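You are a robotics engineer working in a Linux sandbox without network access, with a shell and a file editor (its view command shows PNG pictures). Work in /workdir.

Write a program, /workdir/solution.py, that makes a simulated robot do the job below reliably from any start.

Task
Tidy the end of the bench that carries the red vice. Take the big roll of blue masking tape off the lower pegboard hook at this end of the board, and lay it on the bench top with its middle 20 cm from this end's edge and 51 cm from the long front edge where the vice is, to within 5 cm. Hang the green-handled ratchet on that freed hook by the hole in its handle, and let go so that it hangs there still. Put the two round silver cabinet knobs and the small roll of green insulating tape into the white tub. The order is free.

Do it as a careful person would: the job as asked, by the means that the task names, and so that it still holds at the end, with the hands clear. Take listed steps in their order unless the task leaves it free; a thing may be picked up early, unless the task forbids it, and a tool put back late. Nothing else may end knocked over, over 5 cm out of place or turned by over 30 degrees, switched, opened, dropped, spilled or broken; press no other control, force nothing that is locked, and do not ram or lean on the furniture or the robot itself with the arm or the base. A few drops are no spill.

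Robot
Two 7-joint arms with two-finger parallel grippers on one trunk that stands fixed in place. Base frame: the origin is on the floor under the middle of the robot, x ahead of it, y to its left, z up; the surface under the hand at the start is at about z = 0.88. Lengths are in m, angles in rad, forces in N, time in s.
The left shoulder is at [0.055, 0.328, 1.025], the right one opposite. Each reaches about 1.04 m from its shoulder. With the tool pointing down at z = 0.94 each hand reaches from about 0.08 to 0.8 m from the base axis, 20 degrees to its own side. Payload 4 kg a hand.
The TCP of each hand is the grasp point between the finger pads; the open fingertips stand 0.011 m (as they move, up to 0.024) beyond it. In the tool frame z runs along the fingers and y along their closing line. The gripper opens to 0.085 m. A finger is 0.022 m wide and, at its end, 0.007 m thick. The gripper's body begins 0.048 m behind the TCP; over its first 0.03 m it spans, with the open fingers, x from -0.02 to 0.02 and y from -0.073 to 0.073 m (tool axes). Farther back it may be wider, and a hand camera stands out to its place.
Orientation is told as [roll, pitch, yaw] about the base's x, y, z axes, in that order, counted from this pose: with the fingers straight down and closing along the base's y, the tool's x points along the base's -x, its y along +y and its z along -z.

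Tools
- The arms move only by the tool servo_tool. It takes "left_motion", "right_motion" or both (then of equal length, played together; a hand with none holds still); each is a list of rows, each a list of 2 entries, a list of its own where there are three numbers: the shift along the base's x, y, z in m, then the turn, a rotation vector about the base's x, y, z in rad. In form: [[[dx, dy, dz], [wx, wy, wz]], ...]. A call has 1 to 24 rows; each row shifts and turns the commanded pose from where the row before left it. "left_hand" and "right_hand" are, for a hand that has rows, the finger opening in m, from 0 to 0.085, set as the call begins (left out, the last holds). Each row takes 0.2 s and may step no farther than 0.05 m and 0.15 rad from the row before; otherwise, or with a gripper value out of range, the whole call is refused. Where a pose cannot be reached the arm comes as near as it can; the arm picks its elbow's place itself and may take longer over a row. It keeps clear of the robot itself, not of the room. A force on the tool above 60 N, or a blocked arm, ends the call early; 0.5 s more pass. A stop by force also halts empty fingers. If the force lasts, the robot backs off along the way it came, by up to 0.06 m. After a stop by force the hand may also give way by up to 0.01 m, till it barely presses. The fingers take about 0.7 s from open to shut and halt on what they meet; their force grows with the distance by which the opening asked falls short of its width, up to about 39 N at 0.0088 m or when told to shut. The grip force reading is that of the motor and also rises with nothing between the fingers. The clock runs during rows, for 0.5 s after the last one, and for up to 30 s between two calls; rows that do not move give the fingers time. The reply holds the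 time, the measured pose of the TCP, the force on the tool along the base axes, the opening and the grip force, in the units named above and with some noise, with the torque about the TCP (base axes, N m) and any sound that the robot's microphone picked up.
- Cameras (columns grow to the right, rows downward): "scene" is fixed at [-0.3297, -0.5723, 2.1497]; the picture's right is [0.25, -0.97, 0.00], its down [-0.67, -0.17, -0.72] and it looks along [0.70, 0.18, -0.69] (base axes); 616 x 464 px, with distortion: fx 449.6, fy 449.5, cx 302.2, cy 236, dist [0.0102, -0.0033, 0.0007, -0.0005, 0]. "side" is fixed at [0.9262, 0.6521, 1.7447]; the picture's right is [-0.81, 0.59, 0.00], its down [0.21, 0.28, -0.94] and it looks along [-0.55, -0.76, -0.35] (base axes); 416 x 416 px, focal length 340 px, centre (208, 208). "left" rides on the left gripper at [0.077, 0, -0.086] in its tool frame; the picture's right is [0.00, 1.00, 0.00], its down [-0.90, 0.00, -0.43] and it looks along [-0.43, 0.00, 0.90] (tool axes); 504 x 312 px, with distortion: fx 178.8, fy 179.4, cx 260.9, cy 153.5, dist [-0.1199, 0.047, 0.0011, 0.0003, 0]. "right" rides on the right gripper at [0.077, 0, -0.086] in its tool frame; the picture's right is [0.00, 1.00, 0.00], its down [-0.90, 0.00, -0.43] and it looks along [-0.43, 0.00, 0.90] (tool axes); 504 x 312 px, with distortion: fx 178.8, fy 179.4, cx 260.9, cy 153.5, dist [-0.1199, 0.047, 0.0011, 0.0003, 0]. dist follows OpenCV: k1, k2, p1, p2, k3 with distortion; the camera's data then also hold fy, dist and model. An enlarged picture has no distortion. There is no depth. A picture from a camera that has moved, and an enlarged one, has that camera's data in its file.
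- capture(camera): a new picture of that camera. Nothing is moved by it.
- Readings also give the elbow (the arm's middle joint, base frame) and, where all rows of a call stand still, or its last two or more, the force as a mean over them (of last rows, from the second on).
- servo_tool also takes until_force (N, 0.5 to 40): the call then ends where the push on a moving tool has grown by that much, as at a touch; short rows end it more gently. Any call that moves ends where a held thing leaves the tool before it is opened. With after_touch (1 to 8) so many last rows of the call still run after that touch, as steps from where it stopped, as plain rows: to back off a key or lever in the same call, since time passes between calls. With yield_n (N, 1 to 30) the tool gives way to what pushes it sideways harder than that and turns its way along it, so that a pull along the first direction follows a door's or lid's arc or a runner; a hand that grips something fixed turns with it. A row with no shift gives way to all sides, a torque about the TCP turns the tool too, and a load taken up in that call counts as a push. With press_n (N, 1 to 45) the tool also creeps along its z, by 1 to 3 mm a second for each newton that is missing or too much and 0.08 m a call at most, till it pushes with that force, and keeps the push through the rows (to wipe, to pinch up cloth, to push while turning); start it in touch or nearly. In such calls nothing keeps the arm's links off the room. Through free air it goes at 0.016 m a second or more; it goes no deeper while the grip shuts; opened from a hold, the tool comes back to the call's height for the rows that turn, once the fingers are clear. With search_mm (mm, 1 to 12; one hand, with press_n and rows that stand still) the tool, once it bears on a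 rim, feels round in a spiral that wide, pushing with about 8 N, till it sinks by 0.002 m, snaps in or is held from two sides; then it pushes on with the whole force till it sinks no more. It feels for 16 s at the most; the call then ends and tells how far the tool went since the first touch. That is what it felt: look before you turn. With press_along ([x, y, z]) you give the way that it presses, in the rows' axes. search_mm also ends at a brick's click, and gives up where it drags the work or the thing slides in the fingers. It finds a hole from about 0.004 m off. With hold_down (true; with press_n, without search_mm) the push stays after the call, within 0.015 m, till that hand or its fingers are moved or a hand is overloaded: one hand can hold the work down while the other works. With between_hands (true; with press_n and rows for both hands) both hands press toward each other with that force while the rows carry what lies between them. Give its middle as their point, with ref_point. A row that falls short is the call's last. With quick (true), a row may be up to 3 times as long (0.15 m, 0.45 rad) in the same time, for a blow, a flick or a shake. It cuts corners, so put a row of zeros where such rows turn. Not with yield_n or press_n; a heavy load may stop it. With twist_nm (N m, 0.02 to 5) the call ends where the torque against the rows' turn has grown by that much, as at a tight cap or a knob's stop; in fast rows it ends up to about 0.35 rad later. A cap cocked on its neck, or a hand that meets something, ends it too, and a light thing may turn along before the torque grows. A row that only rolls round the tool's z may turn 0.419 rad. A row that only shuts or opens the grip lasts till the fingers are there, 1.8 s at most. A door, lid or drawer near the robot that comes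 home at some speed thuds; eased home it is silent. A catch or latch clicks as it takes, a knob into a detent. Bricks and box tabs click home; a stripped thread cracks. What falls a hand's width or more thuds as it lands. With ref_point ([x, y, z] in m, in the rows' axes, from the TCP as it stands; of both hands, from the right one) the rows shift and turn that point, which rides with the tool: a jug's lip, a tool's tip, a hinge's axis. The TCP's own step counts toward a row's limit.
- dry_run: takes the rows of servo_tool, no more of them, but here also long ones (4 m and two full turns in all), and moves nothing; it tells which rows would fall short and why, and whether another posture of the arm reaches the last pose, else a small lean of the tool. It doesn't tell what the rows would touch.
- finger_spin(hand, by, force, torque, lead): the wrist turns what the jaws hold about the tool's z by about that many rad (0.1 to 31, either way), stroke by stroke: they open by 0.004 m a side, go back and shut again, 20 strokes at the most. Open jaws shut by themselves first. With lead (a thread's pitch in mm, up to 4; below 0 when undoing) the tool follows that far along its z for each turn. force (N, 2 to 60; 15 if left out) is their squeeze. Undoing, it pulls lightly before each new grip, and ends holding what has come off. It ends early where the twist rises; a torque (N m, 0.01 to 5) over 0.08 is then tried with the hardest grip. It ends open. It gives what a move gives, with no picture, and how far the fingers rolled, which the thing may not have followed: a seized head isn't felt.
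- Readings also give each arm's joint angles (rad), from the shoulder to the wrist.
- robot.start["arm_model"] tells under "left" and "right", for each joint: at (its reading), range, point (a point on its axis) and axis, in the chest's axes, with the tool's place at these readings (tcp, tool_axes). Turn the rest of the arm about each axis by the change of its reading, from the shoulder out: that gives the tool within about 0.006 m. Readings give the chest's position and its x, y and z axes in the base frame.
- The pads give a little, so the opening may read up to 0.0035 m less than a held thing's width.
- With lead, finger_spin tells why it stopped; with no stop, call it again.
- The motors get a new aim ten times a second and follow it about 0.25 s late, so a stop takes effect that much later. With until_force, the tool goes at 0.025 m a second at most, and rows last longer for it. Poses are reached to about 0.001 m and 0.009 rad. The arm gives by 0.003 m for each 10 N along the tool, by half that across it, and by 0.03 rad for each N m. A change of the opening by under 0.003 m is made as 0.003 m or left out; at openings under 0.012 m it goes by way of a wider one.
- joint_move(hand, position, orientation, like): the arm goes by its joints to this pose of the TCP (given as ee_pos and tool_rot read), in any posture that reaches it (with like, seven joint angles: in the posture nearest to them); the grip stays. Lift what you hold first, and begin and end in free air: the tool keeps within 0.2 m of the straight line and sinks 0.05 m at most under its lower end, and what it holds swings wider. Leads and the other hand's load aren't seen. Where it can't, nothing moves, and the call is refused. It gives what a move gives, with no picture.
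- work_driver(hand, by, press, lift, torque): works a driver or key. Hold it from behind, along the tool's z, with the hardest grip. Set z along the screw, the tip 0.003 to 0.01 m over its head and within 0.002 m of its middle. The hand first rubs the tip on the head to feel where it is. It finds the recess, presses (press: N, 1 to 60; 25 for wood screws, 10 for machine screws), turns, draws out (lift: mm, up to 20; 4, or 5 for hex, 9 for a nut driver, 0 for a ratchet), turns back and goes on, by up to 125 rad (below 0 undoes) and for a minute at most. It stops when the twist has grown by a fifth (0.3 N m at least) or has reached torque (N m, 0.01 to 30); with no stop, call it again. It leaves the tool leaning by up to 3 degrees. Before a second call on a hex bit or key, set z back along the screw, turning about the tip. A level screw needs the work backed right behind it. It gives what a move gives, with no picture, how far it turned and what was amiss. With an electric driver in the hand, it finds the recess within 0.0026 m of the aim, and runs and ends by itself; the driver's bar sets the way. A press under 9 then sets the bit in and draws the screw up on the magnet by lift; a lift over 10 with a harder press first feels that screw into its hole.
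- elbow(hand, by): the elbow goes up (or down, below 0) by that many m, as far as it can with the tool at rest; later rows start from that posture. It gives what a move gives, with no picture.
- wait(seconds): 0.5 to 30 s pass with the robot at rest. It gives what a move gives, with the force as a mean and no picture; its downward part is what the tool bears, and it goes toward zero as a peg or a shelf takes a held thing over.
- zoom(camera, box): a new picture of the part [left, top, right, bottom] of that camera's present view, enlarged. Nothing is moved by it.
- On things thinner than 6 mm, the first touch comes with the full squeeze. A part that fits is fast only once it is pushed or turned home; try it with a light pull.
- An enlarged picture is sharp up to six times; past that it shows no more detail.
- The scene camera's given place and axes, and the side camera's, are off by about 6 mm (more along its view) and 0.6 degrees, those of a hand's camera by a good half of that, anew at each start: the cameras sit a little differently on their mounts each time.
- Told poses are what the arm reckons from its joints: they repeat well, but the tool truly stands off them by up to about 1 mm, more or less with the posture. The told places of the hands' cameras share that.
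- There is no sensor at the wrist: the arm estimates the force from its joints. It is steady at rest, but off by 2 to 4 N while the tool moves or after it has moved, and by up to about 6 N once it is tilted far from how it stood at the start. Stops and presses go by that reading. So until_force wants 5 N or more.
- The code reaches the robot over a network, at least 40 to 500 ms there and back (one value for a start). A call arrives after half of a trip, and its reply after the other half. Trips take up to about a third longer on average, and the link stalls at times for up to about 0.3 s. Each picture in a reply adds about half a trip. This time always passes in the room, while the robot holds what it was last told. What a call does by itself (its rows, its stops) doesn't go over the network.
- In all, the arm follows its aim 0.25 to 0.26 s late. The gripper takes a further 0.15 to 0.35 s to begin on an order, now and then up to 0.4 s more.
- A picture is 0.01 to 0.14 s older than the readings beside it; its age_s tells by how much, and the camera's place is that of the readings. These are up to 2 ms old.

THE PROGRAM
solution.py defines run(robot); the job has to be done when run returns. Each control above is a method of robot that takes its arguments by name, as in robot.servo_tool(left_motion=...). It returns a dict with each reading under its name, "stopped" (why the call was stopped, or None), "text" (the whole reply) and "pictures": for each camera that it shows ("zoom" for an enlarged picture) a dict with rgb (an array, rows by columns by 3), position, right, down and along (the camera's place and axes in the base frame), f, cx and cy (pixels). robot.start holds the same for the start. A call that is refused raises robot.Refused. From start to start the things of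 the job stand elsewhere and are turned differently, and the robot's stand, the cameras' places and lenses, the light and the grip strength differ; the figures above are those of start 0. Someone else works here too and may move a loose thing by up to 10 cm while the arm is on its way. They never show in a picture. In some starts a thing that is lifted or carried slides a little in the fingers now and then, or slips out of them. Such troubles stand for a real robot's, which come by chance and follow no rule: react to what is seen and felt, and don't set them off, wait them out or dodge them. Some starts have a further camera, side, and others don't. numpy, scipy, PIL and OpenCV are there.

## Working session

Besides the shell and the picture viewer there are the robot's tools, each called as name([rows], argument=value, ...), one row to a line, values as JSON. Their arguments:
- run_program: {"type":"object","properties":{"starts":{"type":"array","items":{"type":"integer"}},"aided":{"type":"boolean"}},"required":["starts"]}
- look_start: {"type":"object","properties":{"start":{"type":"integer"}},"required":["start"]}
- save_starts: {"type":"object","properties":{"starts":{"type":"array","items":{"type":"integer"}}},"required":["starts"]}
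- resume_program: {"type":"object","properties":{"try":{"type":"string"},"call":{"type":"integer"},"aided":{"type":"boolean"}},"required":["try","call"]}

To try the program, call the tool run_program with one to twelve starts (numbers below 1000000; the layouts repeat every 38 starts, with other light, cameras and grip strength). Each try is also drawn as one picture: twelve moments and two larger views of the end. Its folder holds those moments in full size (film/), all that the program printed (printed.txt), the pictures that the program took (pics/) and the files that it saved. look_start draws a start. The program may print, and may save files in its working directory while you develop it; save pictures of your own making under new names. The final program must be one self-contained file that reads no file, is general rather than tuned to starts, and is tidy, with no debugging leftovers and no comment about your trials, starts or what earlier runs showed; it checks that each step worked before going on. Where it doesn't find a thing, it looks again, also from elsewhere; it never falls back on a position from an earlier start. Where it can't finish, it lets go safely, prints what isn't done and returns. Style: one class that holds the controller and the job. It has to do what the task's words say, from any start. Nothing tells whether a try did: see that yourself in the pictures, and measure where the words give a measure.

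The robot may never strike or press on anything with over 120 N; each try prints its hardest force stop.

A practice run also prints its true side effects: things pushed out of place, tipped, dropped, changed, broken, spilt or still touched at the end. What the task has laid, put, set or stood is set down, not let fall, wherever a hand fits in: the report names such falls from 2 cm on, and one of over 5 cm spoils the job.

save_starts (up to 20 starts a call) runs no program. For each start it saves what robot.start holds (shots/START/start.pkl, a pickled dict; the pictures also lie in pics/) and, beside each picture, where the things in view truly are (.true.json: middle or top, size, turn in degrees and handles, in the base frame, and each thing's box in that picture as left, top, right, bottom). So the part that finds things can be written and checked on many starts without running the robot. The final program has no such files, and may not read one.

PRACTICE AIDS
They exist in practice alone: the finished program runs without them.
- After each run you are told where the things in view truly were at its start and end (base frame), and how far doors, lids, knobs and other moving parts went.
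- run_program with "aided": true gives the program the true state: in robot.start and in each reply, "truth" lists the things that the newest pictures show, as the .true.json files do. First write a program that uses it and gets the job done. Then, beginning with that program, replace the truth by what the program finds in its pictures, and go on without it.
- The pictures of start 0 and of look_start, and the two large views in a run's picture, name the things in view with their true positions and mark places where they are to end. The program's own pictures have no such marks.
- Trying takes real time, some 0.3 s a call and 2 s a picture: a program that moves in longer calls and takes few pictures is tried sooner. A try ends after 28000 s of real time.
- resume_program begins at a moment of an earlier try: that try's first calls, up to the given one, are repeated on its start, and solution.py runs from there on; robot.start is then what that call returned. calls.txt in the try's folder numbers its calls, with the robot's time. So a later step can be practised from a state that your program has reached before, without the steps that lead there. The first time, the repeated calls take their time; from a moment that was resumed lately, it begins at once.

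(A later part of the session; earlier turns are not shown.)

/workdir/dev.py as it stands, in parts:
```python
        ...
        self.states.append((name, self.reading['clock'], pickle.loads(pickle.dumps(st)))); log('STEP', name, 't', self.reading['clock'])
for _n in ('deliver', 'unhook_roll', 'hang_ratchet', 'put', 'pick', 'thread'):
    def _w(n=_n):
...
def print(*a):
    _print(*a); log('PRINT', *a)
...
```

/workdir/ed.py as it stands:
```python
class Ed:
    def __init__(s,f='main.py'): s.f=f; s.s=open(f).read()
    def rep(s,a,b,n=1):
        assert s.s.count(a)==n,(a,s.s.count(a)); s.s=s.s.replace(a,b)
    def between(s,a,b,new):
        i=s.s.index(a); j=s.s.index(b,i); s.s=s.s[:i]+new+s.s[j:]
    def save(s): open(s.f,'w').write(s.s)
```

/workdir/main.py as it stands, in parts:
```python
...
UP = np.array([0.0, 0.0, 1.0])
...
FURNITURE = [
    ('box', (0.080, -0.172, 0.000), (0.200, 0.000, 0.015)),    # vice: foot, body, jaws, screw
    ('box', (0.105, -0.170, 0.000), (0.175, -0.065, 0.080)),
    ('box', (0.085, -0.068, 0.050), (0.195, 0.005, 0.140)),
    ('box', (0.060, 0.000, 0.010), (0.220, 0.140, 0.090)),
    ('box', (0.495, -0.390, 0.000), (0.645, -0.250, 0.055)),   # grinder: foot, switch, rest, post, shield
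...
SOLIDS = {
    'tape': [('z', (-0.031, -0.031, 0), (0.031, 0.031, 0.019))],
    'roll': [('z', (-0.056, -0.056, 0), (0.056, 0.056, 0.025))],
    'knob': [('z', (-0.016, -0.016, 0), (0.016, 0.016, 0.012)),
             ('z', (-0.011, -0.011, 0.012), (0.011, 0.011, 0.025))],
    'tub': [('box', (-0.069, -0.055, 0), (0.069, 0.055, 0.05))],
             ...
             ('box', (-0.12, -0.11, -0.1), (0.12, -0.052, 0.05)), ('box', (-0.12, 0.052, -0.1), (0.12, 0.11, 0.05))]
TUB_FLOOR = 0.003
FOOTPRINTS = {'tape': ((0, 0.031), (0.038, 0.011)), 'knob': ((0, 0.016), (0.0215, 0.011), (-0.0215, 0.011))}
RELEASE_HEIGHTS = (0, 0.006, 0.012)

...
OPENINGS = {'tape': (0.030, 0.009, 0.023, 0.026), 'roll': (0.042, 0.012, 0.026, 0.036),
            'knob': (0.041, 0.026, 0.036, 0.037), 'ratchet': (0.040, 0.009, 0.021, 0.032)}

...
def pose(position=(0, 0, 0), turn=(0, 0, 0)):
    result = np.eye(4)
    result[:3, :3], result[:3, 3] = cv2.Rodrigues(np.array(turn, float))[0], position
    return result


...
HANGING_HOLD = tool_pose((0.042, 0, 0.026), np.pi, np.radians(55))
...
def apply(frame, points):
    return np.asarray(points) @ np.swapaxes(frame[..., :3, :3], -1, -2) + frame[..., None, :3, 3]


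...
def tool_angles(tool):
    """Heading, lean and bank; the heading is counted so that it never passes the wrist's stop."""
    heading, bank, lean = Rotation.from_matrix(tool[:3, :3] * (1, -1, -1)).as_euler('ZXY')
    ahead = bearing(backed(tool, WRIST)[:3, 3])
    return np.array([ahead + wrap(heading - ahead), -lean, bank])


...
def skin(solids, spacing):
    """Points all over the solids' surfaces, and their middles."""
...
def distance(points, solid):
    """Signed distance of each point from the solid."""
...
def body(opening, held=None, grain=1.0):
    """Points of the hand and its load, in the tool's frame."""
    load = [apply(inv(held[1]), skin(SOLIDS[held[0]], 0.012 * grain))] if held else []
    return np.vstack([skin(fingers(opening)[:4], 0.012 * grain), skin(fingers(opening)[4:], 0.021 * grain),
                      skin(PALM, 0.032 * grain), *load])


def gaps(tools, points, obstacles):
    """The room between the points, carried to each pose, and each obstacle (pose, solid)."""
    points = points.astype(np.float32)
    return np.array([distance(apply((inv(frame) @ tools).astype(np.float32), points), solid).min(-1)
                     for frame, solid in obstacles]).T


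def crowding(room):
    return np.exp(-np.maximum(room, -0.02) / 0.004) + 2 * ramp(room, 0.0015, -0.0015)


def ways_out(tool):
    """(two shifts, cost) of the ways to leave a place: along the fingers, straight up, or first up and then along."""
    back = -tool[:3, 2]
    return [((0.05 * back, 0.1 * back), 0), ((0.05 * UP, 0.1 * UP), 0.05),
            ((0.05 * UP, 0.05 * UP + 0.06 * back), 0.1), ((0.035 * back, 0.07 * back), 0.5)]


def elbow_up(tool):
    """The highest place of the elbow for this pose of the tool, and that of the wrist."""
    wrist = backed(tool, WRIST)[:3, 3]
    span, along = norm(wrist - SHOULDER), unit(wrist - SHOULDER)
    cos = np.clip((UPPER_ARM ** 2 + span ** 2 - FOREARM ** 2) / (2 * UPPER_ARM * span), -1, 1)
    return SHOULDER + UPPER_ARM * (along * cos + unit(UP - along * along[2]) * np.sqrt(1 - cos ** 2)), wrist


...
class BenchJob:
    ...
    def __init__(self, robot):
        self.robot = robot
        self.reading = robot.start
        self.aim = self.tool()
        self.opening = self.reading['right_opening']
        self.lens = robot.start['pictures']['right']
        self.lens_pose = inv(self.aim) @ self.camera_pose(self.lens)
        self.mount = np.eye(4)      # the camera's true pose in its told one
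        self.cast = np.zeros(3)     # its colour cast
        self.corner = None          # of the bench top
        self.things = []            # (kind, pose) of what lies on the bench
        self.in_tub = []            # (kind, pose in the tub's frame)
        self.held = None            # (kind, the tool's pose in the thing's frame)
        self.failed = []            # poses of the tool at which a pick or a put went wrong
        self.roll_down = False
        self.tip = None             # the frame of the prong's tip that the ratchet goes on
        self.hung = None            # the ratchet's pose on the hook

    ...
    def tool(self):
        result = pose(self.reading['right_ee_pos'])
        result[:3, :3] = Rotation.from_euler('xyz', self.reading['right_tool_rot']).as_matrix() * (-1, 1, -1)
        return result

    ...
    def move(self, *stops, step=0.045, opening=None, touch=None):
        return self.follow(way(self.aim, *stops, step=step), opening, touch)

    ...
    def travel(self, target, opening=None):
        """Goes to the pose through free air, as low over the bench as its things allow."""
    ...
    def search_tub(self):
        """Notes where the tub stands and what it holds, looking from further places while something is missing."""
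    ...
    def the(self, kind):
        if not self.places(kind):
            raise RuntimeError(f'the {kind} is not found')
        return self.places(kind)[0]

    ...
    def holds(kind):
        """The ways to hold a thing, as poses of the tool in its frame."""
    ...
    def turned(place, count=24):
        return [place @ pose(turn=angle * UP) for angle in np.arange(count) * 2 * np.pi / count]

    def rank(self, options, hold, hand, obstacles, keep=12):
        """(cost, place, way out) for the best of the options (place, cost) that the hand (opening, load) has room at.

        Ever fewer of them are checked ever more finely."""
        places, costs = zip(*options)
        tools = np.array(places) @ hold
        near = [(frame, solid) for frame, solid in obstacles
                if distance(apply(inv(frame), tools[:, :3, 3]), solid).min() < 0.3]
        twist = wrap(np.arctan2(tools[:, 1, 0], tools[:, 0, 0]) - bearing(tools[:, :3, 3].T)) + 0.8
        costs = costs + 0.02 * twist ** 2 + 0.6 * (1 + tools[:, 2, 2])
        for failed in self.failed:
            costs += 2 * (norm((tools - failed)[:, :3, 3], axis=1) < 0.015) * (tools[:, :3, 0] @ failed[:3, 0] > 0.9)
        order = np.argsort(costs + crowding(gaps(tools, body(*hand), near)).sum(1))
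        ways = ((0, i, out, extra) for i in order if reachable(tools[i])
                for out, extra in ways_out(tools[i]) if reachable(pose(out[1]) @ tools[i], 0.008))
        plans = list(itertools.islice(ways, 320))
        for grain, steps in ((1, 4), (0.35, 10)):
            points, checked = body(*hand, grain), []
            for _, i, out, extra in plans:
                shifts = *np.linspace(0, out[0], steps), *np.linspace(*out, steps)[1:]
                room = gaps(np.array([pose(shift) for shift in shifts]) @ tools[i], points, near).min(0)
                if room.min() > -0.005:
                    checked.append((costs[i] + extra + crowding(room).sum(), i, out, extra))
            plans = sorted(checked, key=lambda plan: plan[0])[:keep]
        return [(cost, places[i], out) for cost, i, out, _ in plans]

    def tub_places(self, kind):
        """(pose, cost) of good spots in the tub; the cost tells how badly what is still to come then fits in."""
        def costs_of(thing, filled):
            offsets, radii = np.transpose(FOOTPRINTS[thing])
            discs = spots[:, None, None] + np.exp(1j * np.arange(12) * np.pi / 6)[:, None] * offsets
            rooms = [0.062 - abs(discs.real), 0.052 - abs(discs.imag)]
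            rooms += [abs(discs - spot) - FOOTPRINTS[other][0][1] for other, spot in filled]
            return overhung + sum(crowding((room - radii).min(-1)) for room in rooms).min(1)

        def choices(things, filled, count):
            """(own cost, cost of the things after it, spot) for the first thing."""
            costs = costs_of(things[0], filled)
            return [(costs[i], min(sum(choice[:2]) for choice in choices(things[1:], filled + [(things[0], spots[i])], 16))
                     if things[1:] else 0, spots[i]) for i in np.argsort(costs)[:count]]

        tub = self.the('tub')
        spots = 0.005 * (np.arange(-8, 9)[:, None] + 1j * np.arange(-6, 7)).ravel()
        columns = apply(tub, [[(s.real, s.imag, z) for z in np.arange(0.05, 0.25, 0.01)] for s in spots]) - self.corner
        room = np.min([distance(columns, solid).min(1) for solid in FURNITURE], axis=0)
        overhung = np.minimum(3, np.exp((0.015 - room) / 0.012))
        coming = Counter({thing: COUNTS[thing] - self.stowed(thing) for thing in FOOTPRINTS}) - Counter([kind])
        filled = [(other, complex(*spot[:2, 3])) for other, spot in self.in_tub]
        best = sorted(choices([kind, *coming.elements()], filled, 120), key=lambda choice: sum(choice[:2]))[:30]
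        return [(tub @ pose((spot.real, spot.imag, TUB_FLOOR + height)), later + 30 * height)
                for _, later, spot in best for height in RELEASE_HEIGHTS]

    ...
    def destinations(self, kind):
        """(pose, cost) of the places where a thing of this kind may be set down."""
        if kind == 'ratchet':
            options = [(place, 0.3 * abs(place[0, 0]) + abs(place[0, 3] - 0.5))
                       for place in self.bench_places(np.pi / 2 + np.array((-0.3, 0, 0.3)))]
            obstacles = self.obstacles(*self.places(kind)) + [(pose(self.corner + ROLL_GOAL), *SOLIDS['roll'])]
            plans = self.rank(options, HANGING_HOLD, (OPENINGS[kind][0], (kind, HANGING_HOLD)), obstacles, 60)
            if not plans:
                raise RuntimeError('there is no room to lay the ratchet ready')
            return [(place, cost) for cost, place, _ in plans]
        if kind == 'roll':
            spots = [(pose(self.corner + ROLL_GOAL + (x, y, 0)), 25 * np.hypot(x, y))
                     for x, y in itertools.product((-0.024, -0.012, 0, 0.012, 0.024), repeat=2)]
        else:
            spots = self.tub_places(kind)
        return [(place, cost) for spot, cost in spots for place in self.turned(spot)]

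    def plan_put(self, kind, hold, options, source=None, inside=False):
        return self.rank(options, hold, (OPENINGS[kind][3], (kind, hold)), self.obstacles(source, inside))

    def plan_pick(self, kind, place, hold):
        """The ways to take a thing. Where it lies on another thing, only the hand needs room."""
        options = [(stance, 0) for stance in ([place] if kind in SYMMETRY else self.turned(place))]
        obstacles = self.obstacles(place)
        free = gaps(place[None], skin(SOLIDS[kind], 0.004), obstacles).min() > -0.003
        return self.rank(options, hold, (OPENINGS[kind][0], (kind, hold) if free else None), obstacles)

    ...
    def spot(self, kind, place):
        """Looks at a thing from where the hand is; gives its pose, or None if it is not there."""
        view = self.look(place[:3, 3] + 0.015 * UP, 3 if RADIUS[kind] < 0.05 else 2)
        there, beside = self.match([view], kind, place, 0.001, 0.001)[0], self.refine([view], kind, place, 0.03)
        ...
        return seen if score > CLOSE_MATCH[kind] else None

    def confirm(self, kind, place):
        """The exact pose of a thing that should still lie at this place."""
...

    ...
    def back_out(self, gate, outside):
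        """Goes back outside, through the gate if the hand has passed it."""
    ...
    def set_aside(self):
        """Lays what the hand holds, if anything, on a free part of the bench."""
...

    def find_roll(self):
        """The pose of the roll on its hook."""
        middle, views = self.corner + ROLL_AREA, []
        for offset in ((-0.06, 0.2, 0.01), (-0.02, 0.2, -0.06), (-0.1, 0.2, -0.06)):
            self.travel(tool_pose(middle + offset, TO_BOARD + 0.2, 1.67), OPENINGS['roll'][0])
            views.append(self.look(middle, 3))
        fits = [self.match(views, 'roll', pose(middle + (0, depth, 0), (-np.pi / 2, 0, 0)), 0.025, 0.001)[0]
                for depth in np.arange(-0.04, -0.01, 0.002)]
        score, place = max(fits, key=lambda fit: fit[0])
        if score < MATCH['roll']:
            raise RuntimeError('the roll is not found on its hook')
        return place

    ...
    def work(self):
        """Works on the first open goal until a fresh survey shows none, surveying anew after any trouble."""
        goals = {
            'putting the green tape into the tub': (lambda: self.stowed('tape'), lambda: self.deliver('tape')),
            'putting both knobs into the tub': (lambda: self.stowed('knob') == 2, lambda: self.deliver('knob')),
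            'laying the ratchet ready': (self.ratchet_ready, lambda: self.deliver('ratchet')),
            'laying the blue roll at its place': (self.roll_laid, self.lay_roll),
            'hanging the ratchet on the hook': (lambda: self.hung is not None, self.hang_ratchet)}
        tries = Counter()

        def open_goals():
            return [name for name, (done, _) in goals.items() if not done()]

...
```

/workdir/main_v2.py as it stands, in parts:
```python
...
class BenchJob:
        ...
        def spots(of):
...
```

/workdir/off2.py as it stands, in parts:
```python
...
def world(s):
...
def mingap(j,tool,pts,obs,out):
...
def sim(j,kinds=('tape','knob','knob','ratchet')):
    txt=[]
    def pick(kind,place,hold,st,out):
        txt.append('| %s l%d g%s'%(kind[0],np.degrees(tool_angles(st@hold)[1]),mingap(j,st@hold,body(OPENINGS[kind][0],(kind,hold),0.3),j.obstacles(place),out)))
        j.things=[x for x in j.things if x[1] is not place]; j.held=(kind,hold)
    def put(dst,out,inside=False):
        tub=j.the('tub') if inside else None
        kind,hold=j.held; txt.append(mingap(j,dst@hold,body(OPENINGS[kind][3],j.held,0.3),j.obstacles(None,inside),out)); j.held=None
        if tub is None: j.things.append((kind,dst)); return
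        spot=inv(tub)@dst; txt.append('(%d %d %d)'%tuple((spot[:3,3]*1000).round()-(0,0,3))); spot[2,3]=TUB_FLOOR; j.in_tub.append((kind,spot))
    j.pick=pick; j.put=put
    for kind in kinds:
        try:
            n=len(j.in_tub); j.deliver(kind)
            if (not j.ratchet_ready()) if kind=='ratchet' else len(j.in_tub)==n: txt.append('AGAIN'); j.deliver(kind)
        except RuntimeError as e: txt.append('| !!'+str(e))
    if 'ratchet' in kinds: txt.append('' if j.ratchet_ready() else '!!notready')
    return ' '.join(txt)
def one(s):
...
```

View /workdir/tmp.png

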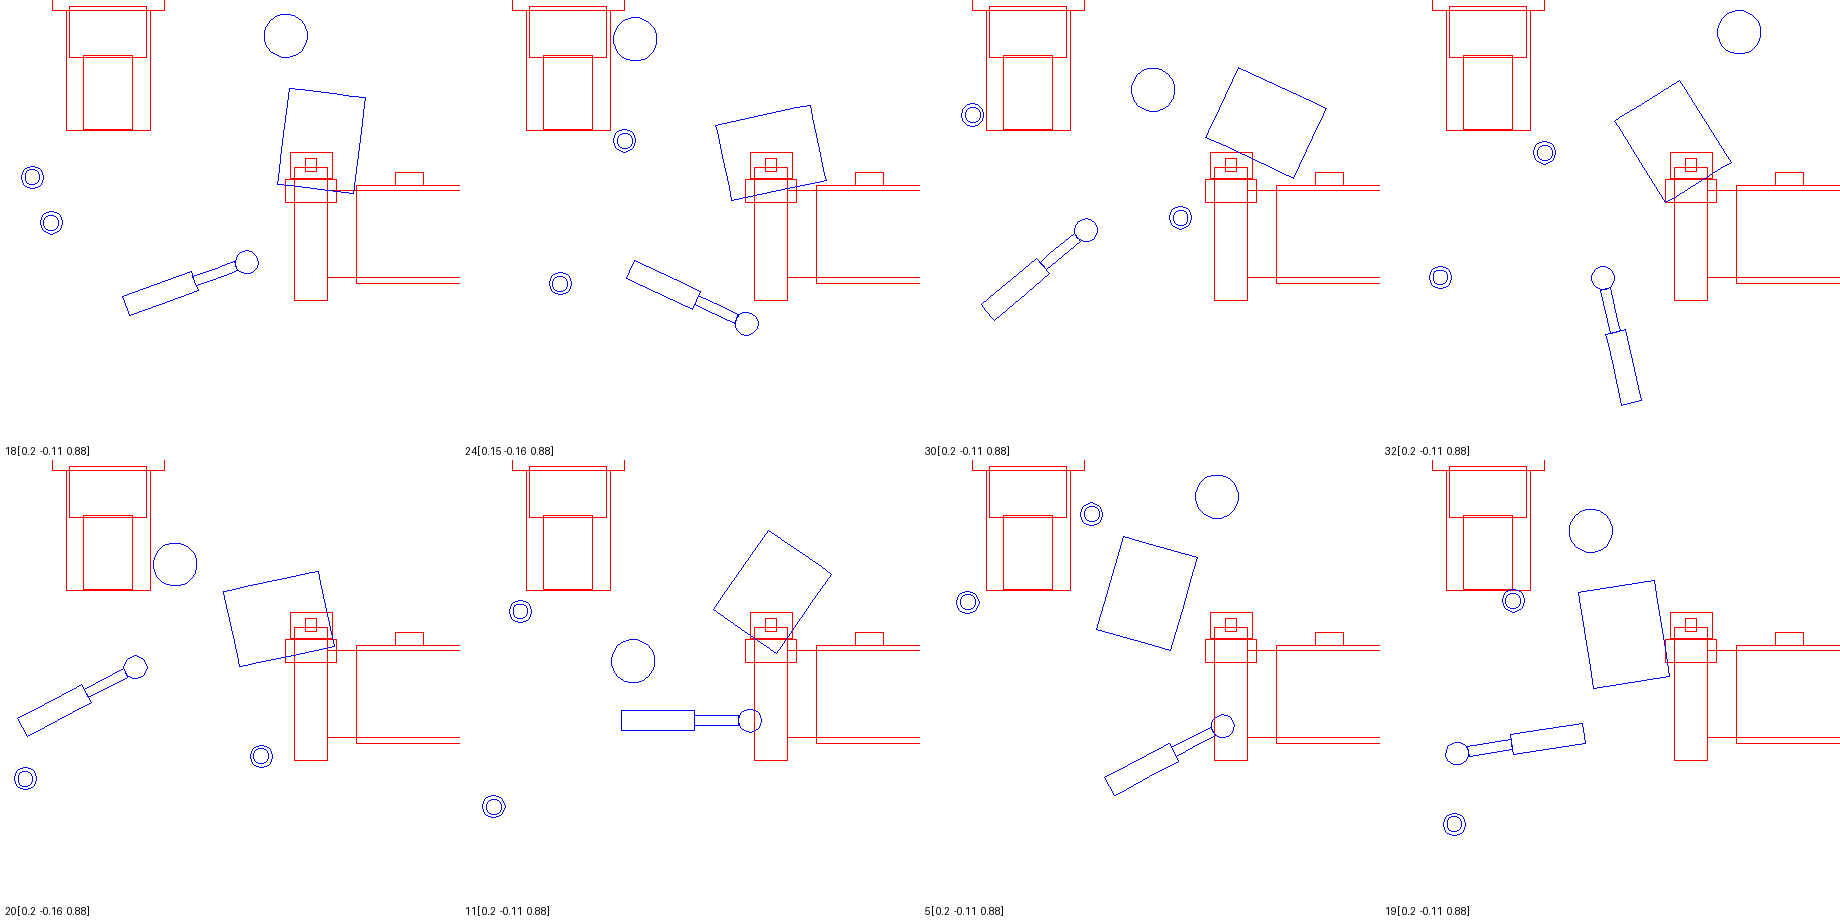

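```bash
cd /workdir && cp main.py main_v3.py && cat > e1.py <<'EOF'
from ed import Ed
e=Ed()
e.between('def ways_out(tool):','def elbow_up','''def ways_out(tool, kind):
    """(two shifts, cost) of the ways to leave a place: along the fingers, upward, or first along the ratchet."""
    back, level = -tool[:3, 2], np.cross(tool[:3, 1], UP)
    slides = [((side * level + 0.004 * UP, side * level + 0.1 * UP), 1) for side in (-0.05, 0.05) if kind == 'ratchet']
    return [((0.05 * back, 0.1 * back), 0), ((0.05 * UP, 0.1 * UP), 0.05), ((0.035 * back, 0.07 * back), 0.5), *slides]


''')
e.rep("'ratchet': (0.040, 0.009, 0.021, 0.032)}","'ratchet': (0.040, 0.009, 0.021, 0.038)}")
e.rep('''    def rank(self, options, hold, hand, obstacles, keep=12):
        """(cost, place, way out) for the best of the options (place, cost) that the hand (opening, load) has room at.

        Ever fewer of them are checked ever more finely."""
        places, costs = zip(*options)
''','''    def rank(self, options, hold, opening, load, obstacles, keep=12):
        """(cost, place, way out) for the best of the options (place, cost) that the hand and its load have room at.

        Ever fewer of them are checked ever more finely."""
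        places, costs = zip(*options)
        hand = opening, (load, hold) if load else None
''')
e.rep("for out, extra in ways_out(tools[i]) if","for out, extra in ways_out(tools[i], load) if")
e.rep("self.rank(options, HANGING_HOLD, (OPENINGS[kind][0], (kind, HANGING_HOLD)), obstacles, 60)","self.rank(options, HANGING_HOLD, OPENINGS[kind][0], kind, obstacles, 60)")
e.rep("self.rank(options, hold, (OPENINGS[kind][3], (kind, hold)), self.obstacles(source, inside))","self.rank(options, hold, OPENINGS[kind][3], kind, self.obstacles(source, inside))")
e.rep("self.rank(options, hold, (OPENINGS[kind][0], (kind, hold) if free else None), obstacles)","self.rank(options, hold, OPENINGS[kind][0], kind if free else None, obstacles)")
e.rep('''        columns = apply(tub, [[(s.real, s.imag, z) for z in np.arange(0.05, 0.25, 0.01)] for s in spots]) - self.corner
        room = np.min([distance(columns, solid).min(1) for solid in FURNITURE], axis=0)
        overhung = np.minimum(3, np.exp((0.015 - room) / 0.012))
''','''        overhung = self.overhang(tub)
''')
e.rep('''        spots = 0.005 * (np.arange(-8, 9)[:, None] + 1j * np.arange(-6, 7)).ravel()
''','')
e.rep("discs = spots[:, None, None]","discs = TUB_SPOTS[:, None, None]")
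e.rep('''            return [(costs[i], min(sum(choice[:2]) for choice in choices(things[1:], filled + [(things[0], spots[i])], 16))
                     if things[1:] else 0, spots[i]) for i in np.argsort(costs)[:count]]
''','''            for i in np.argsort(costs)[:count]:
                later = choices(things[1:], filled + [(things[0], TUB_SPOTS[i])], 16) if things[1:] else []
                yield costs[i], min((own + rest for own, rest, _ in later), default=0), TUB_SPOTS[i]
''')
e.rep("TUB_FLOOR = 0.003\n","TUB_FLOOR = 0.003\nTUB_SPOTS = 0.005 * (np.arange(-8, 9)[:, None] + 1j * np.arange(-6, 7)).ravel()\n")
e.rep('''    def tub_places(self, kind):''','''    def overhang(self, tub):
        """How closely the furniture hangs over each spot of the tub."""
        columns = [[(spot.real, spot.imag, z) for z in np.arange(0.05, 0.25, 0.01)] for spot in TUB_SPOTS]
        room = np.min([distance(apply(tub, columns) - self.corner, solid).min(1) for solid in FURNITURE], axis=0)
        return np.minimum(3, np.exp((0.015 - room) / 0.012))

    def open_side(self):
        """Where the tub stands under the furniture: a frame inside it that faces the wall to draw it out by."""
        if self.tub_drawn or not self.places('tub') or len(self.in_tub) == 3:
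            return None
        tub = self.the('tub')
        best = (self.overhang(tub).mean() - 0.4, None)
        for side, inset in zip(self.turned(tub, 4), (0.037, 0.027) * 2):
            drawn = pose(0.04 * side[:3, 0]) @ tub
            room = gaps(drawn[None], skin(SOLIDS['tub'], 0.008), self.obstacles(tub)).min()
            option = (self.overhang(drawn).mean() + 0.2 * crowding(room), side @ pose((inset, 0, 0.015)))
            best = min(best, option, key=lambda choice: choice[0])
        return best[1]

    def tub_places(self, kind):''')
e.rep('''    def find_roll(self):''','''    def draw_tub(self):
        """Draws the tub a few centimetres out from under the furniture, with shut fingers inside its wall."""
        self.set_aside()
        tub, side = self.the('tub'), self.open_side()
        options, obstacles = [(place, 0) for place in self.turned(side)], self.obstacles(inside=True)
        plans = [(cost, place @ hold, way_out) for hold in self.holds('knob')
                 for cost, place, way_out in self.rank(options, hold, 0, None, obstacles)]
        if not plans:
            raise RuntimeError('there is no room to draw the tub out')
        _, target, way_out = min(plans, key=lambda plan: plan[0])
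        gate, outside = (pose(shift) @ target for shift in way_out)
        self.travel(outside, 0)
        self.confirm('tub', tub)
        self.tub_drawn = True
        self.move(gate, target, pose(0.045 * side[:3, 0]) @ target, step=0.02, touch=8)
        drawn = pose(max(0, (self.aim - target)[:3, 3] @ side[:3, 0] - 0.01) * side[:3, 0])
        self.back_out(drawn @ gate, drawn @ outside)
        tub[:] = drawn @ tub
        self.search_tub()

    def find_roll(self):''')
e.rep("        self.roll_down = False\n","        self.tub_drawn = False\n        self.roll_down = False\n")
e.rep('''        goals = {
''','''        goals = {
            'drawing the tub clear of the grinder': (lambda: self.open_side() is None, self.draw_tub),
''')
e.save()
e=Ed('off2.py')
e.rep("    j.pick=pick; j.put=put\n","""    j.pick=pick; j.put=put
    side=j.open_side(); txt.append('oh%.2f'%j.overhang(j.the('tub')).mean())
    if side is not None:
        tub=j.the('tub'); obs=j.obstacles(inside=True)
        c,t,out=min([(c,p@h,o) for h in j.holds('knob') for c,p,o in j.rank([(p,0) for p in j.turned(side)],h,0,None,obs)],key=lambda p:p[0])
        txt.append('DRAW %s l%d g%s'%(side[:2,0].round(1),np.degrees(tool_angles(t)[1]),mingap(j,t,body(0,None,0.3),obs,out)))
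        tub[:]=pose(0.035*side[:3,0])@tub; txt.append('oh%.2f'%j.overhang(tub).mean())
""")
e.save()
EOF
python3 e1.py && cat off1.py | head -30 && python3 - <<'EOF'
import os; os.chdir('/workdir')
from off2 import *
for s in range(38):
    j=world(s); sd=j.open_side(); print(s,'%.2f'%j.overhang(j.the('tub')).mean(), None if sd is None else sd[:2,0].round(1), end=' | ')
EOF
```

```text
import sys,time,pickle,glob
from main import *
from truth import T
from vis import datasets
NAME={'tape':'insulating tape','knob':'cabinet knob','tub':'weighing tub','ratchet':'ratchet'}
class R: pass
def job(s):
    r=R(); r.start=pickle.load(open(f'shots/{s}/start.pkl','rb')); return BenchJob(r)
def err(t,kind,P):
    e=min((np.r_[P[:2,3]-x['centre'][:2],(np.degrees(np.arctan2(P[1,0],P[0,0]))-x['yaw']+90)%180-90] for x in t[NAME[kind]]),key=lambda e:norm(e[:2]))
    return '%.1f'%(norm(e[:2])*1000)+('/%.0f'%e[2] if kind in SYMMETRY else '')
if __name__=='__main__':
  for s,d in datasets():
    t0=time.time(); j=job(s); t=T(s); V=[j.view_of(p,[]) for p in d['survey']]
    j.calibrate(V); j.corner=j.find_corner(V); txt='%d corner %s'%(s,((j.corner-[.2,-.11,.88]-t['off'])[:2]*1000).round(0))
    ref=j.refine; log=[]
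    def refine(v,k,g,span=0.012):
        r=ref(v,k,g,span); log.append((k,r)); return r
    j.refine=refine; th=j.find_things(V)
    for k in NAME: txt+=' '+k+' '+' '.join('%.2f(%s)'%(sc,err(t,k,P))+('*' if any(P is q for _,q in th) else '') for sc,P in sorted([r for kk,r in log if kk==k],key=lambda r:-r[0])[:3])
    print(txt,'%.0fs'%(time.time()-t0))
0 0.00 None | 1 0.00 None | 2 0.02 None | 3 0.00 None | 4 0.03 None | 5 0.00 None | 6 0.01 None | 7 0.01 None | 8 0.01 None | 9 0.00 None | 10 0.00 None | 11 0.81 [0.6 0.8] | 12 0.01 None | 13 0.01 None | 14 0.00 None | 15 0.00 None | 16 0.14 None | 17 0.04 None | 18 1.28 [0.1 1. ] | 19 0.06 None | 20 1.19 [-0.2  1. ] | 21 0.00 None | 22 0.26 None | 23 0.00 None | 24 1.94 [-0.2  1. ] | 25 0.04 None | 26 0.01 None | 27 0.00 None | 28 0.03 None | 29 0.02 None | 30 0.11 None | 31 0.05 None | 32 1.20 [-0.5  0.8] | 33 0.00 None | 34 0.00 None | 35 0.03 None | 36 0.00 None | 37 0.00 None | 
```

```bash
cd /workdir && timeout 570 python3 off2.py 5 11 18 20 24 32 30 22 16 19
```

```text
5 oh0.00 | t l0 g55#17v 6#18v (25 -15 0) | k l-22 g11#0 4#17v (-35 -15 12) | k l0 g15#0v 8#13v (-20 25 12) | r l-17 g3#9 52#9  61s
11 oh0.81 DRAW [0.6 0.8] l0 g10#18v oh0.12 | t l11 g40#18 6#19v (25 -15 0) | k l0 g120#12v 10#17v (-35 -10 12) | k l22 g15#0 4#13v (-25 30 12) | r l31 g1#9 34#9  63s
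18 oh1.28 DRAW [0.1 1. ] l0 g10#18v oh0.21 | t l-11 g10#17 4#20 (20 15 0) | k l0 g32#1v 8#22v (-35 10 12) | k l0 g94#1v 5#13v (-25 -30 6) | r l0 g53#9v 36#9v  60s
20 oh1.19 DRAW [-0.2  1. ] l-11 g6#21 oh0.36 | t l-11 g5#0 6#20v (25 15 0) | k l-11 g14#9 7#8v (-35 10 12) | k l34 g25#14 3#20 (-5 -30 12) | r l0 g69#1v 36#9v  61s
24 oh1.94 DRAW [-0.2  1. ] l-11 g6#21 oh0.52 | t l-20 g5#0 6#17 (-25 -15 0) | k l0 g10#0v 3#22v (0 30 6) | k l-11 g51#14 5#16v (40 15 12) | r l17 g16#9 34#9  63s
32 oh1.20 DRAW [-0.5  0.8] l0 g10#19v oh0.21 | t l11 g33#17 6#6v (-20 -15 6) | k l0 g155#18v 6#16v (40 -10 12) | k l0 g22#0v 3#16v (20 30 6) | r l0 g25#9v 36#9v  64s
30 oh0.11 | t l-11 g36#6 6#18 (25 -15 0) | k l-11 g10#9 4#18v (-15 25 12) | k l0 g3#0v 20#8v AGAIN | k l11 g28#8 0#21v (-40 10 12) | r l0 g115#1v 36#9v  76s
22 oh0.26 | t l-20 g25#8 6#19 (-25 -15 0) | k l0 g14#9v 8#16v (35 -5 12) | k l0 g17#2v 3#20v (0 30 6) | r l0 g97#9v 36#9v  62s
16 oh0.14 | t l-20 g43#13 6#19 (-25 -15 0) | k l0 g34#1v 10#17v (35 -10 12) | k l0 g33#0v 6#20v (20 30 12) | r l17 g34#9 34#9  64s
19 oh0.06 | t l-11 g23#17 6#20v (20 15 0) | k l-11 g-1#0 6#15v (-40 10 12) | k l11 g61#16 4#20v (-20 -30 12) | r l0 g53#13v 58#9v  60s
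```

```bash
cd /workdir && python3 - <<'EOF'
from ed import Ed
e=Ed()
e.rep("""    slides = [((side * level + 0.004 * UP, side * level + 0.1 * UP), 1) for side in (-0.05, 0.05) if kind == 'ratchet']
    return [((0.05 * back, 0.1 * back), 0), ((0.05 * UP, 0.1 * UP), 0.05), ((0.035 * back, 0.07 * back), 0.5), *slides]
""","""    slides = [((side * level + 0.003 * UP, side * level + 0.1 * UP), 0.4) for side in (-0.05, 0.05)]
    plain = [((0.05 * back, 0.1 * back), 0), ((0.05 * UP, 0.1 * UP), 0.05), ((0.035 * back, 0.07 * back), 0.5)]
    return plain + slides if kind == 'ratchet' else plain
""")
e.save()
e=Ed('dev.py')
e.rep("('deliver', 'unhook_roll',","('draw_tub', 'deliver', 'unhook_roll',")
e.save()
EOF
python3 mk.py && python3 -c "import ast;ast.parse(open('solution.py').read())" && timeout 400 python3 off2.py 5 11
```

```text
5 oh0.00 | t l0 g55#17v 6#18v (25 -15 0) | k l-22 g11#0 4#17v (-35 -15 12) | k l0 g15#0v 8#13v (-20 25 12) | r l-17 g3#9 52#9  67s
11 oh0.81 DRAW [0.6 0.8] l0 g10#18v oh0.12 | t l11 g40#18 6#19v (25 -15 0) | k l0 g120#12v 10#17v (-35 -10 12) | k l22 g15#0 4#13v (-25 30 12) | r l31 g1#9 34#9  67s
```

run_program(starts=[24,5,11,30,18,32])

```text
start 24: the program ran to its end; ended at 460 s after 178 calls; force stops 0; side effects: none; picture: runs/052_start24/film.png
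truly, at the start (base frame, m): masking tape middle [0.352, -0.844, 1.591], turned -11.0 degrees; ratchet middle [0.47, -0.573, 0.896], turned -25.0 degrees; bottom right pegboard hook top [0.352, -0.811, 1.629], turned 180.0 degrees; insulating tape middle [0.386, -0.202, 0.889], turned -55.0 degrees; weighing tub inside top [0.58, -0.364, 0.883], turned 12.0 degrees; cabinet knob middle [0.371, -0.347, 0.892], turned 85.0 degrees; cabinet knob middle [0.279, -0.551, 0.892], turned -117.0 degrees; vice jaw middle [0.29, -0.147, 0.958], slid to 0.0 (shut 0.0, open 0.064); weighing tub middle [0.58, -0.364, 0.905], turned 12.0 degrees; vice screw handle middle [0.266, -0.057, 0.93], turned to 0.0 degrees (shut 0.0, open 3840.0); bench grinder wheels middle [0.72, -0.48, 1.005], turned to 0.0 degrees (shut 0.0, open 180.0); bench grinder switch middle [0.72, -0.405, 0.908], turned to -7.0 degrees (shut -7.0, open 7.0)
truly, at the end (base frame, m): masking tape middle [0.349, -0.666, 0.892], turned -89.0 degrees; ratchet middle [0.339, -0.71, 1.583], turned 91.0 degrees; bottom right pegboard hook top [0.352, -0.811, 1.629], turned 180.0 degrees; insulating tape middle [0.606, -0.355, 0.893], turned 75.0 degrees; weighing tub inside top [0.577, -0.347, 0.883], turned 9.0 degrees; cabinet knob middle [0.561, -0.317, 0.896], turned -115.0 degrees; cabinet knob middle [0.558, -0.363, 0.896], turned 113.0 degrees; weighing tub middle [0.577, -0.347, 0.905], turned 9.0 degrees; vice jaw middle [0.29, -0.147, 0.958], slid to 0.0 (shut 0.0, open 0.064); bench grinder wheels middle [0.72, -0.48, 1.005], turned to 0.0 degrees (shut 0.0, open 180.0); bench grinder switch middle [0.72, -0.405, 0.908], turned to -7.0 degrees (shut -7.0, open 7.0); vice screw handle middle [0.266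, -0.057, 0.93], turned to 0.0 degrees (shut 0.0, open 3840.0)
truly, parts that move: vice jaw slides from 0 (shut) to 64 (open) mm: 0 at the start, 0 to 0 on the way, 0 at the end; vice screw handle turns from 0 (shut) to 3840 (open) degrees: 0 at the start, 0 to 0 on the way, 0 at the end; bench grinder wheels turns from 0 (shut) to 180 (open) degrees: 0 at the start, 0 to 0 on the way, 0 at the end; bench grinder switch turns from -7 (shut) to 7 (open) degrees: -7 at the start, -7 to -7 on the way, -7 at the end
Trouble: the knob slipped from the fingers.
Trouble: the ratchet slipped from the fingers.
The job is done.

start 5: the program ran to its end; ended at 450 s after 167 calls; force stops 0; side effects: none; picture: runs/052_start5/film.png
truly, at the start (base frame, m): masking tape middle [0.402, -0.794, 1.591], turned -11.0 degrees; ratchet middle [0.545, -0.515, 0.896], turned 28.0 degrees; bottom right pegboard hook top [0.402, -0.761, 1.629], turned 180.0 degrees; insulating tape middle [0.61, -0.148, 0.889], turned -99.0 degrees; weighing tub inside top [0.51, -0.286, 0.883], turned -106.0 degrees; cabinet knob middle [0.431, -0.173, 0.892], turned 84.0 degrees; cabinet knob middle [0.254, -0.299, 0.892], turned -80.0 degrees; weighing tub middle [0.51, -0.286, 0.905], turned -106.0 degrees; vice jaw middle [0.34, -0.097, 0.958], slid to 0.0 (shut 0.0, open 0.064); vice screw handle middle [0.316, -0.007, 0.93], turned to 0.0 degrees (shut 0.0, open 3840.0); bench grinder wheels middle [0.77, -0.43, 1.005], turned to 0.0 degrees (shut 0.0, open 180.0)
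truly, at the end (base frame, m): masking tape middle [0.399, -0.622, 0.892], turned -74.0 degrees; ratchet middle [0.39, -0.668, 1.573], turned 92.0 degrees; bottom right pegboard hook top [0.402, -0.761, 1.629], turned 180.0 degrees; insulating tape middle [0.488, -0.304, 0.893], turned -88.0 degrees; weighing tub inside top [0.51, -0.286, 0.883], turned -106.0 degrees; cabinet knob middle [0.506, -0.258, 0.896], turned -7.0 degrees; cabinet knob middle [0.538, -0.279, 0.896], turned -77.0 degrees; weighing tub middle [0.51, -0.286, 0.905], turned -106.0 degrees; vice jaw middle [0.34, -0.097, 0.958], slid to 0.0 (shut 0.0, open 0.064); bench grinder wheels middle [0.77, -0.43, 1.005], turned to 0.0 degrees (shut 0.0, open 180.0); vice screw handle middle [0.316, -0.007, 0.93], turned to 0.0 degrees (shut 0.0, open 3840.0); bench grinder switch middle [0.77, -0.355, 0.908], turned to -7.0 degrees (shut -7.0, open 7.0)
truly, parts that move: vice jaw slides from 0 (shut) to 64 (open) mm: 0 at the start, 0 to 0 on the way, 0 at the end; vice screw handle turns from 0 (shut) to 3840 (open) degrees: 0 at the start, 0 to 0 on the way, 0 at the end; bench grinder wheels turns from 0 (shut) to 180 (open) degrees: 0 at the start, 0 to 0 on the way, 0 at the end; bench grinder switch turns from -7 (shut) to 7 (open) degrees: -7 at the start, -7 to -7 on the way, -7 at the end
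Trouble: the ratchet slipped from the fingers.
The job is done.

start 11: the program ran to its end; ended at 385 s after 147 calls; force stops 0; side effects: none; picture: runs/052_start11/film.png
truly, at the start (base frame, m): masking tape middle [0.402, -0.794, 1.591], turned -11.0 degrees; ratchet middle [0.517, -0.468, 0.896], turned 0.0 degrees; bottom right pegboard hook top [0.402, -0.761, 1.629], turned 180.0 degrees; insulating tape middle [0.433, -0.383, 0.889], turned -94.0 degrees; weighing tub inside top [0.632, -0.284, 0.883], turned -125.0 degrees; cabinet knob middle [0.234, -0.591, 0.892], turned -148.0 degrees; cabinet knob middle [0.272, -0.312, 0.892], turned 105.0 degrees; vice jaw middle [0.34, -0.097, 0.958], slid to 0.0 (shut 0.0, open 0.064); weighing tub middle [0.632, -0.284, 0.905], turned -125.0 degrees; vice screw handle middle [0.316, -0.007, 0.93], turned to 0.0 degrees (shut 0.0, open 3840.0); bench grinder wheels middle [0.77, -0.43, 1.005], turned to 0.0 degrees (shut 0.0, open 180.0)
truly, at the end (base frame, m): masking tape middle [0.399, -0.621, 0.892], turned -74.0 degrees; ratchet middle [0.383, -0.668, 1.573], turned 97.0 degrees; bottom right pegboard hook top [0.402, -0.761, 1.629], turned 180.0 degrees; insulating tape middle [0.611, -0.276, 0.893], turned -88.0 degrees; weighing tub inside top [0.634, -0.271, 0.883], turned -133.0 degrees; cabinet knob middle [0.669, -0.277, 0.896], turned -105.0 degrees; cabinet knob middle [0.652, -0.237, 0.896], turned -104.0 degrees; weighing tub middle [0.634, -0.271, 0.905], turned -133.0 degrees; vice jaw middle [0.34, -0.097, 0.958], slid to 0.0 (shut 0.0, open 0.064); bench grinder wheels middle [0.77, -0.43, 1.005], turned to 0.0 degrees (shut 0.0, open 180.0); vice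 screw handle middle [0.316, -0.007, 0.93], turned to 0.0 degrees (shut 0.0, open 3840.0); bench grinder switch middle [0.77, -0.355, 0.908], turned to -7.0 degrees (shut -7.0, open 7.0)
truly, parts that move: vice jaw slides from 0 (shut) to 64 (open) mm: 0 at the start, 0 to 0 on the way, 0 at the end; vice screw handle turns from 0 (shut) to 3840 (open) degrees: 0 at the start, 0 to 0 on the way, 0 at the end; bench grinder wheels turns from 0 (shut) to 180 (open) degrees: 0 at the start, 0 to 0 on the way, 0 at the end; bench grinder switch turns from -7 (shut) to 7 (open) degrees: -7 at the start, -7 to -7 on the way, -7 at the end
The job is done.

start 30: the program ran to its end; ended at 401 s after 143 calls; force stops 0; side effects: none; picture: runs/052_start30/film.png
truly, at the start (base frame, m): masking tape middle [0.402, -0.794, 1.591], turned -11.0 degrees; ratchet middle [0.359, -0.478, 0.896], turned 40.0 degrees; bottom right pegboard hook top [0.402, -0.761, 1.629], turned 180.0 degrees; insulating tape middle [0.519, -0.224, 0.889], turned 87.0 degrees; weighing tub inside top [0.68, -0.271, 0.883], turned -25.0 degrees; cabinet knob middle [0.558, -0.407, 0.892], turned 66.0 degrees; cabinet knob middle [0.261, -0.26, 0.892], turned -169.0 degrees; vice jaw middle [0.34, -0.097, 0.958], slid to 0.0 (shut 0.0, open 0.064); vice screw handle middle [0.316, -0.007, 0.93], turned to 0.0 degrees (shut 0.0, open 3840.0); weighing tub middle [0.68, -0.271, 0.905], turned -25.0 degrees; bench grinder wheels middle [0.77, -0.43, 1.005], turned to 0.0 degrees (shut 0.0, open 180.0)
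truly, at the end (base frame, m): masking tape middle [0.398, -0.619, 0.892], turned -73.0 degrees; ratchet middle [0.384, -0.668, 1.573], turned 97.0 degrees; bottom right pegboard hook top [0.402, -0.761, 1.629], turned 180.0 degrees; insulating tape middle [0.697, -0.297, 0.893], turned -163.0 degrees; weighing tub inside top [0.68, -0.271, 0.883], turned -25.0 degrees; cabinet knob middle [0.653, -0.241, 0.896], turned 9.0 degrees; cabinet knob middle [0.692, -0.242, 0.896], turned -107.0 degrees; vice jaw middle [0.34, -0.097, 0.958], slid to 0.0 (shut 0.0, open 0.064); weighing tub middle [0.68, -0.271, 0.905], turned -25.0 degrees; bench grinder wheels middle [0.77, -0.43, 1.005], turned to 0.0 degrees (shut 0.0, open 180.0); vice screw handle middle [0.316, -0.007, 0.93], turned to 0.0 degrees (shut 0.0, open 3840.0)
truly, parts that move: vice jaw slides from 0 (shut) to 64 (open) mm: 0 at the start, 0 to 0 on the way, 0 at the end; vice screw handle turns from 0 (shut) to 3840 (open) degrees: 0 at the start, 0 to 0 on the way, 0 at the end; bench grinder wheels turns from 0 (shut) to 180 (open) degrees: 0 at the start, 0 to 0 on the way, 0 at the end; bench grinder switch turns from -7 (shut) to 7 (open) degrees: -7 at the start, -7 to -7 on the way, -7 at the end
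The job is done.

start 18: the program ran to its end; ended at 442 s after 175 calls; force stops 0; side effects: none; picture: runs/052_start18/film.png
truly, at the start (base frame, m): masking tape middle [0.402, -0.794, 1.591], turned -11.0 degrees; ratchet middle [0.46, -0.499, 0.896], turned 20.0 degrees; bottom right pegboard hook top [0.402, -0.761, 1.629], turned 180.0 degrees; insulating tape middle [0.594, -0.147, 0.889], turned -67.0 degrees; weighing tub inside top [0.645, -0.297, 0.883], turned -97.0 degrees; cabinet knob middle [0.232, -0.349, 0.892], turned -127.0 degrees; cabinet knob middle [0.259, -0.414, 0.892], turned -148.0 degrees; vice jaw middle [0.34, -0.097, 0.958], slid to 0.0 (shut 0.0, open 0.064); weighing tub middle [0.645, -0.297, 0.905], turned -97.0 degrees; vice screw handle middle [0.316, -0.007, 0.93], turned to 0.0 degrees (shut 0.0, open 3840.0); bench grinder wheels middle [0.77, -0.43, 1.005], turned to 0.0 degrees (shut 0.0, open 180.0)
truly, at the end (base frame, m): masking tape middle [0.4, -0.619, 0.892], turned -72.0 degrees; ratchet middle [0.384, -0.668, 1.573], turned 97.0 degrees; bottom right pegboard hook top [0.402, -0.761, 1.629], turned 180.0 degrees; insulating tape middle [0.656, -0.305, 0.893], turned -116.0 degrees; weighing tub inside top [0.646, -0.286, 0.883], turned -97.0 degrees; cabinet knob middle [0.661, -0.25, 0.896], turned 9.0 degrees; cabinet knob middle [0.627, -0.261, 0.896], turned -99.0 degrees; vice jaw middle [0.34, -0.097, 0.958], slid to 0.0 (shut 0.0, open 0.064); weighing tub middle [0.646, -0.286, 0.905], turned -97.0 degrees; bench grinder wheels middle [0.77, -0.43, 1.005], turned to 0.0 degrees (shut 0.0, open 180.0); vice screw handle middle [0.316, -0.007, 0.93], turned to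 0.0 degrees (shut 0.0, open 3840.0); bench grinder switch middle [0.77, -0.355, 0.908], turned to -7.0 degrees (shut -7.0, open 7.0)
truly, parts that move: vice jaw slides from 0 (shut) to 64 (open) mm: 0 at the start, 0 to 0 on the way, 0 at the end; vice screw handle turns from 0 (shut) to 3840 (open) degrees: 0 at the start, 0 to 0 on the way, 0 at the end; bench grinder wheels turns from 0 (shut) to 180 (open) degrees: 0 at the start, 0 to 0 on the way, 0 at the end; bench grinder switch turns from -7 (shut) to 7 (open) degrees: -7 at the start, -7 to -7 on the way, -7 at the end
Trouble: the fingers did not shut on the knob.
The job is done.

start 32: the program ran to its end; ended at 357 s after 137 calls; force stops 0; side effects: none; picture: runs/052_start32/film.png
truly, at the start (base frame, m): masking tape middle [0.402, -0.794, 1.591], turned -11.0 degrees; ratchet middle [0.523, -0.574, 0.896], turned 103.0 degrees; bottom right pegboard hook top [0.402, -0.761, 1.629], turned 180.0 degrees; insulating tape middle [0.699, -0.142, 0.889], turned 109.0 degrees; weighing tub inside top [0.604, -0.298, 0.883], turned 122.0 degrees; cabinet knob middle [0.272, -0.492, 0.892], turned -83.0 degrees; cabinet knob middle [0.421, -0.314, 0.892], turned 98.0 degrees; vice jaw middle [0.34, -0.097, 0.958], slid to 0.0 (shut 0.0, open 0.064); weighing tub middle [0.604, -0.298, 0.905], turned 122.0 degrees; vice screw handle middle [0.316, -0.007, 0.93], turned to 0.0 degrees (shut 0.0, open 3840.0); bench grinder wheels middle [0.77, -0.43, 1.005], turned to 0.0 degrees (shut 0.0, open 180.0)
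truly, at the end (base frame, m): masking tape middle [0.399, -0.618, 0.892], turned -71.0 degrees; ratchet middle [0.384, -0.668, 1.573], turned 97.0 degrees; bottom right pegboard hook top [0.402, -0.761, 1.629], turned 180.0 degrees; insulating tape middle [0.596, -0.313, 0.893], turned 77.0 degrees; weighing tub inside top [0.601, -0.295, 0.883], turned 122.0 degrees; cabinet knob middle [0.61, -0.261, 0.896], turned 54.0 degrees; cabinet knob middle [0.571, -0.267, 0.896], turned -98.0 degrees; weighing tub middle [0.601, -0.295, 0.905], turned 122.0 degrees; vice jaw middle [0.34, -0.097, 0.958], slid to 0.0 (shut 0.0, open 0.064); bench grinder wheels middle [0.77, -0.43, 1.005], turned to 0.0 degrees (shut 0.0, open 180.0); vice screw handle middle [0.316, -0.007, 0.93], turned to 0.0 degrees (shut 0.0, open 3840.0); bench grinder switch middle [0.77, -0.355, 0.908], turned to -7.0 degrees (shut -7.0, open 7.0)
truly, parts that move: vice jaw slides from 0 (shut) to 64 (open) mm: 0 at the start, 0 to 0 on the way, 0 at the end; vice screw handle turns from 0 (shut) to 3840 (open) degrees: 0 at the start, 0 to 0 on the way, 0 at the end; bench grinder wheels turns from 0 (shut) to 180 (open) degrees: 0 at the start, 0 to 0 on the way, 0 at the end; bench grinder switch turns from -7 (shut) to 7 (open) degrees: -7 at the start, -7 to -7 on the way, -7 at the end
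The job is done.
```

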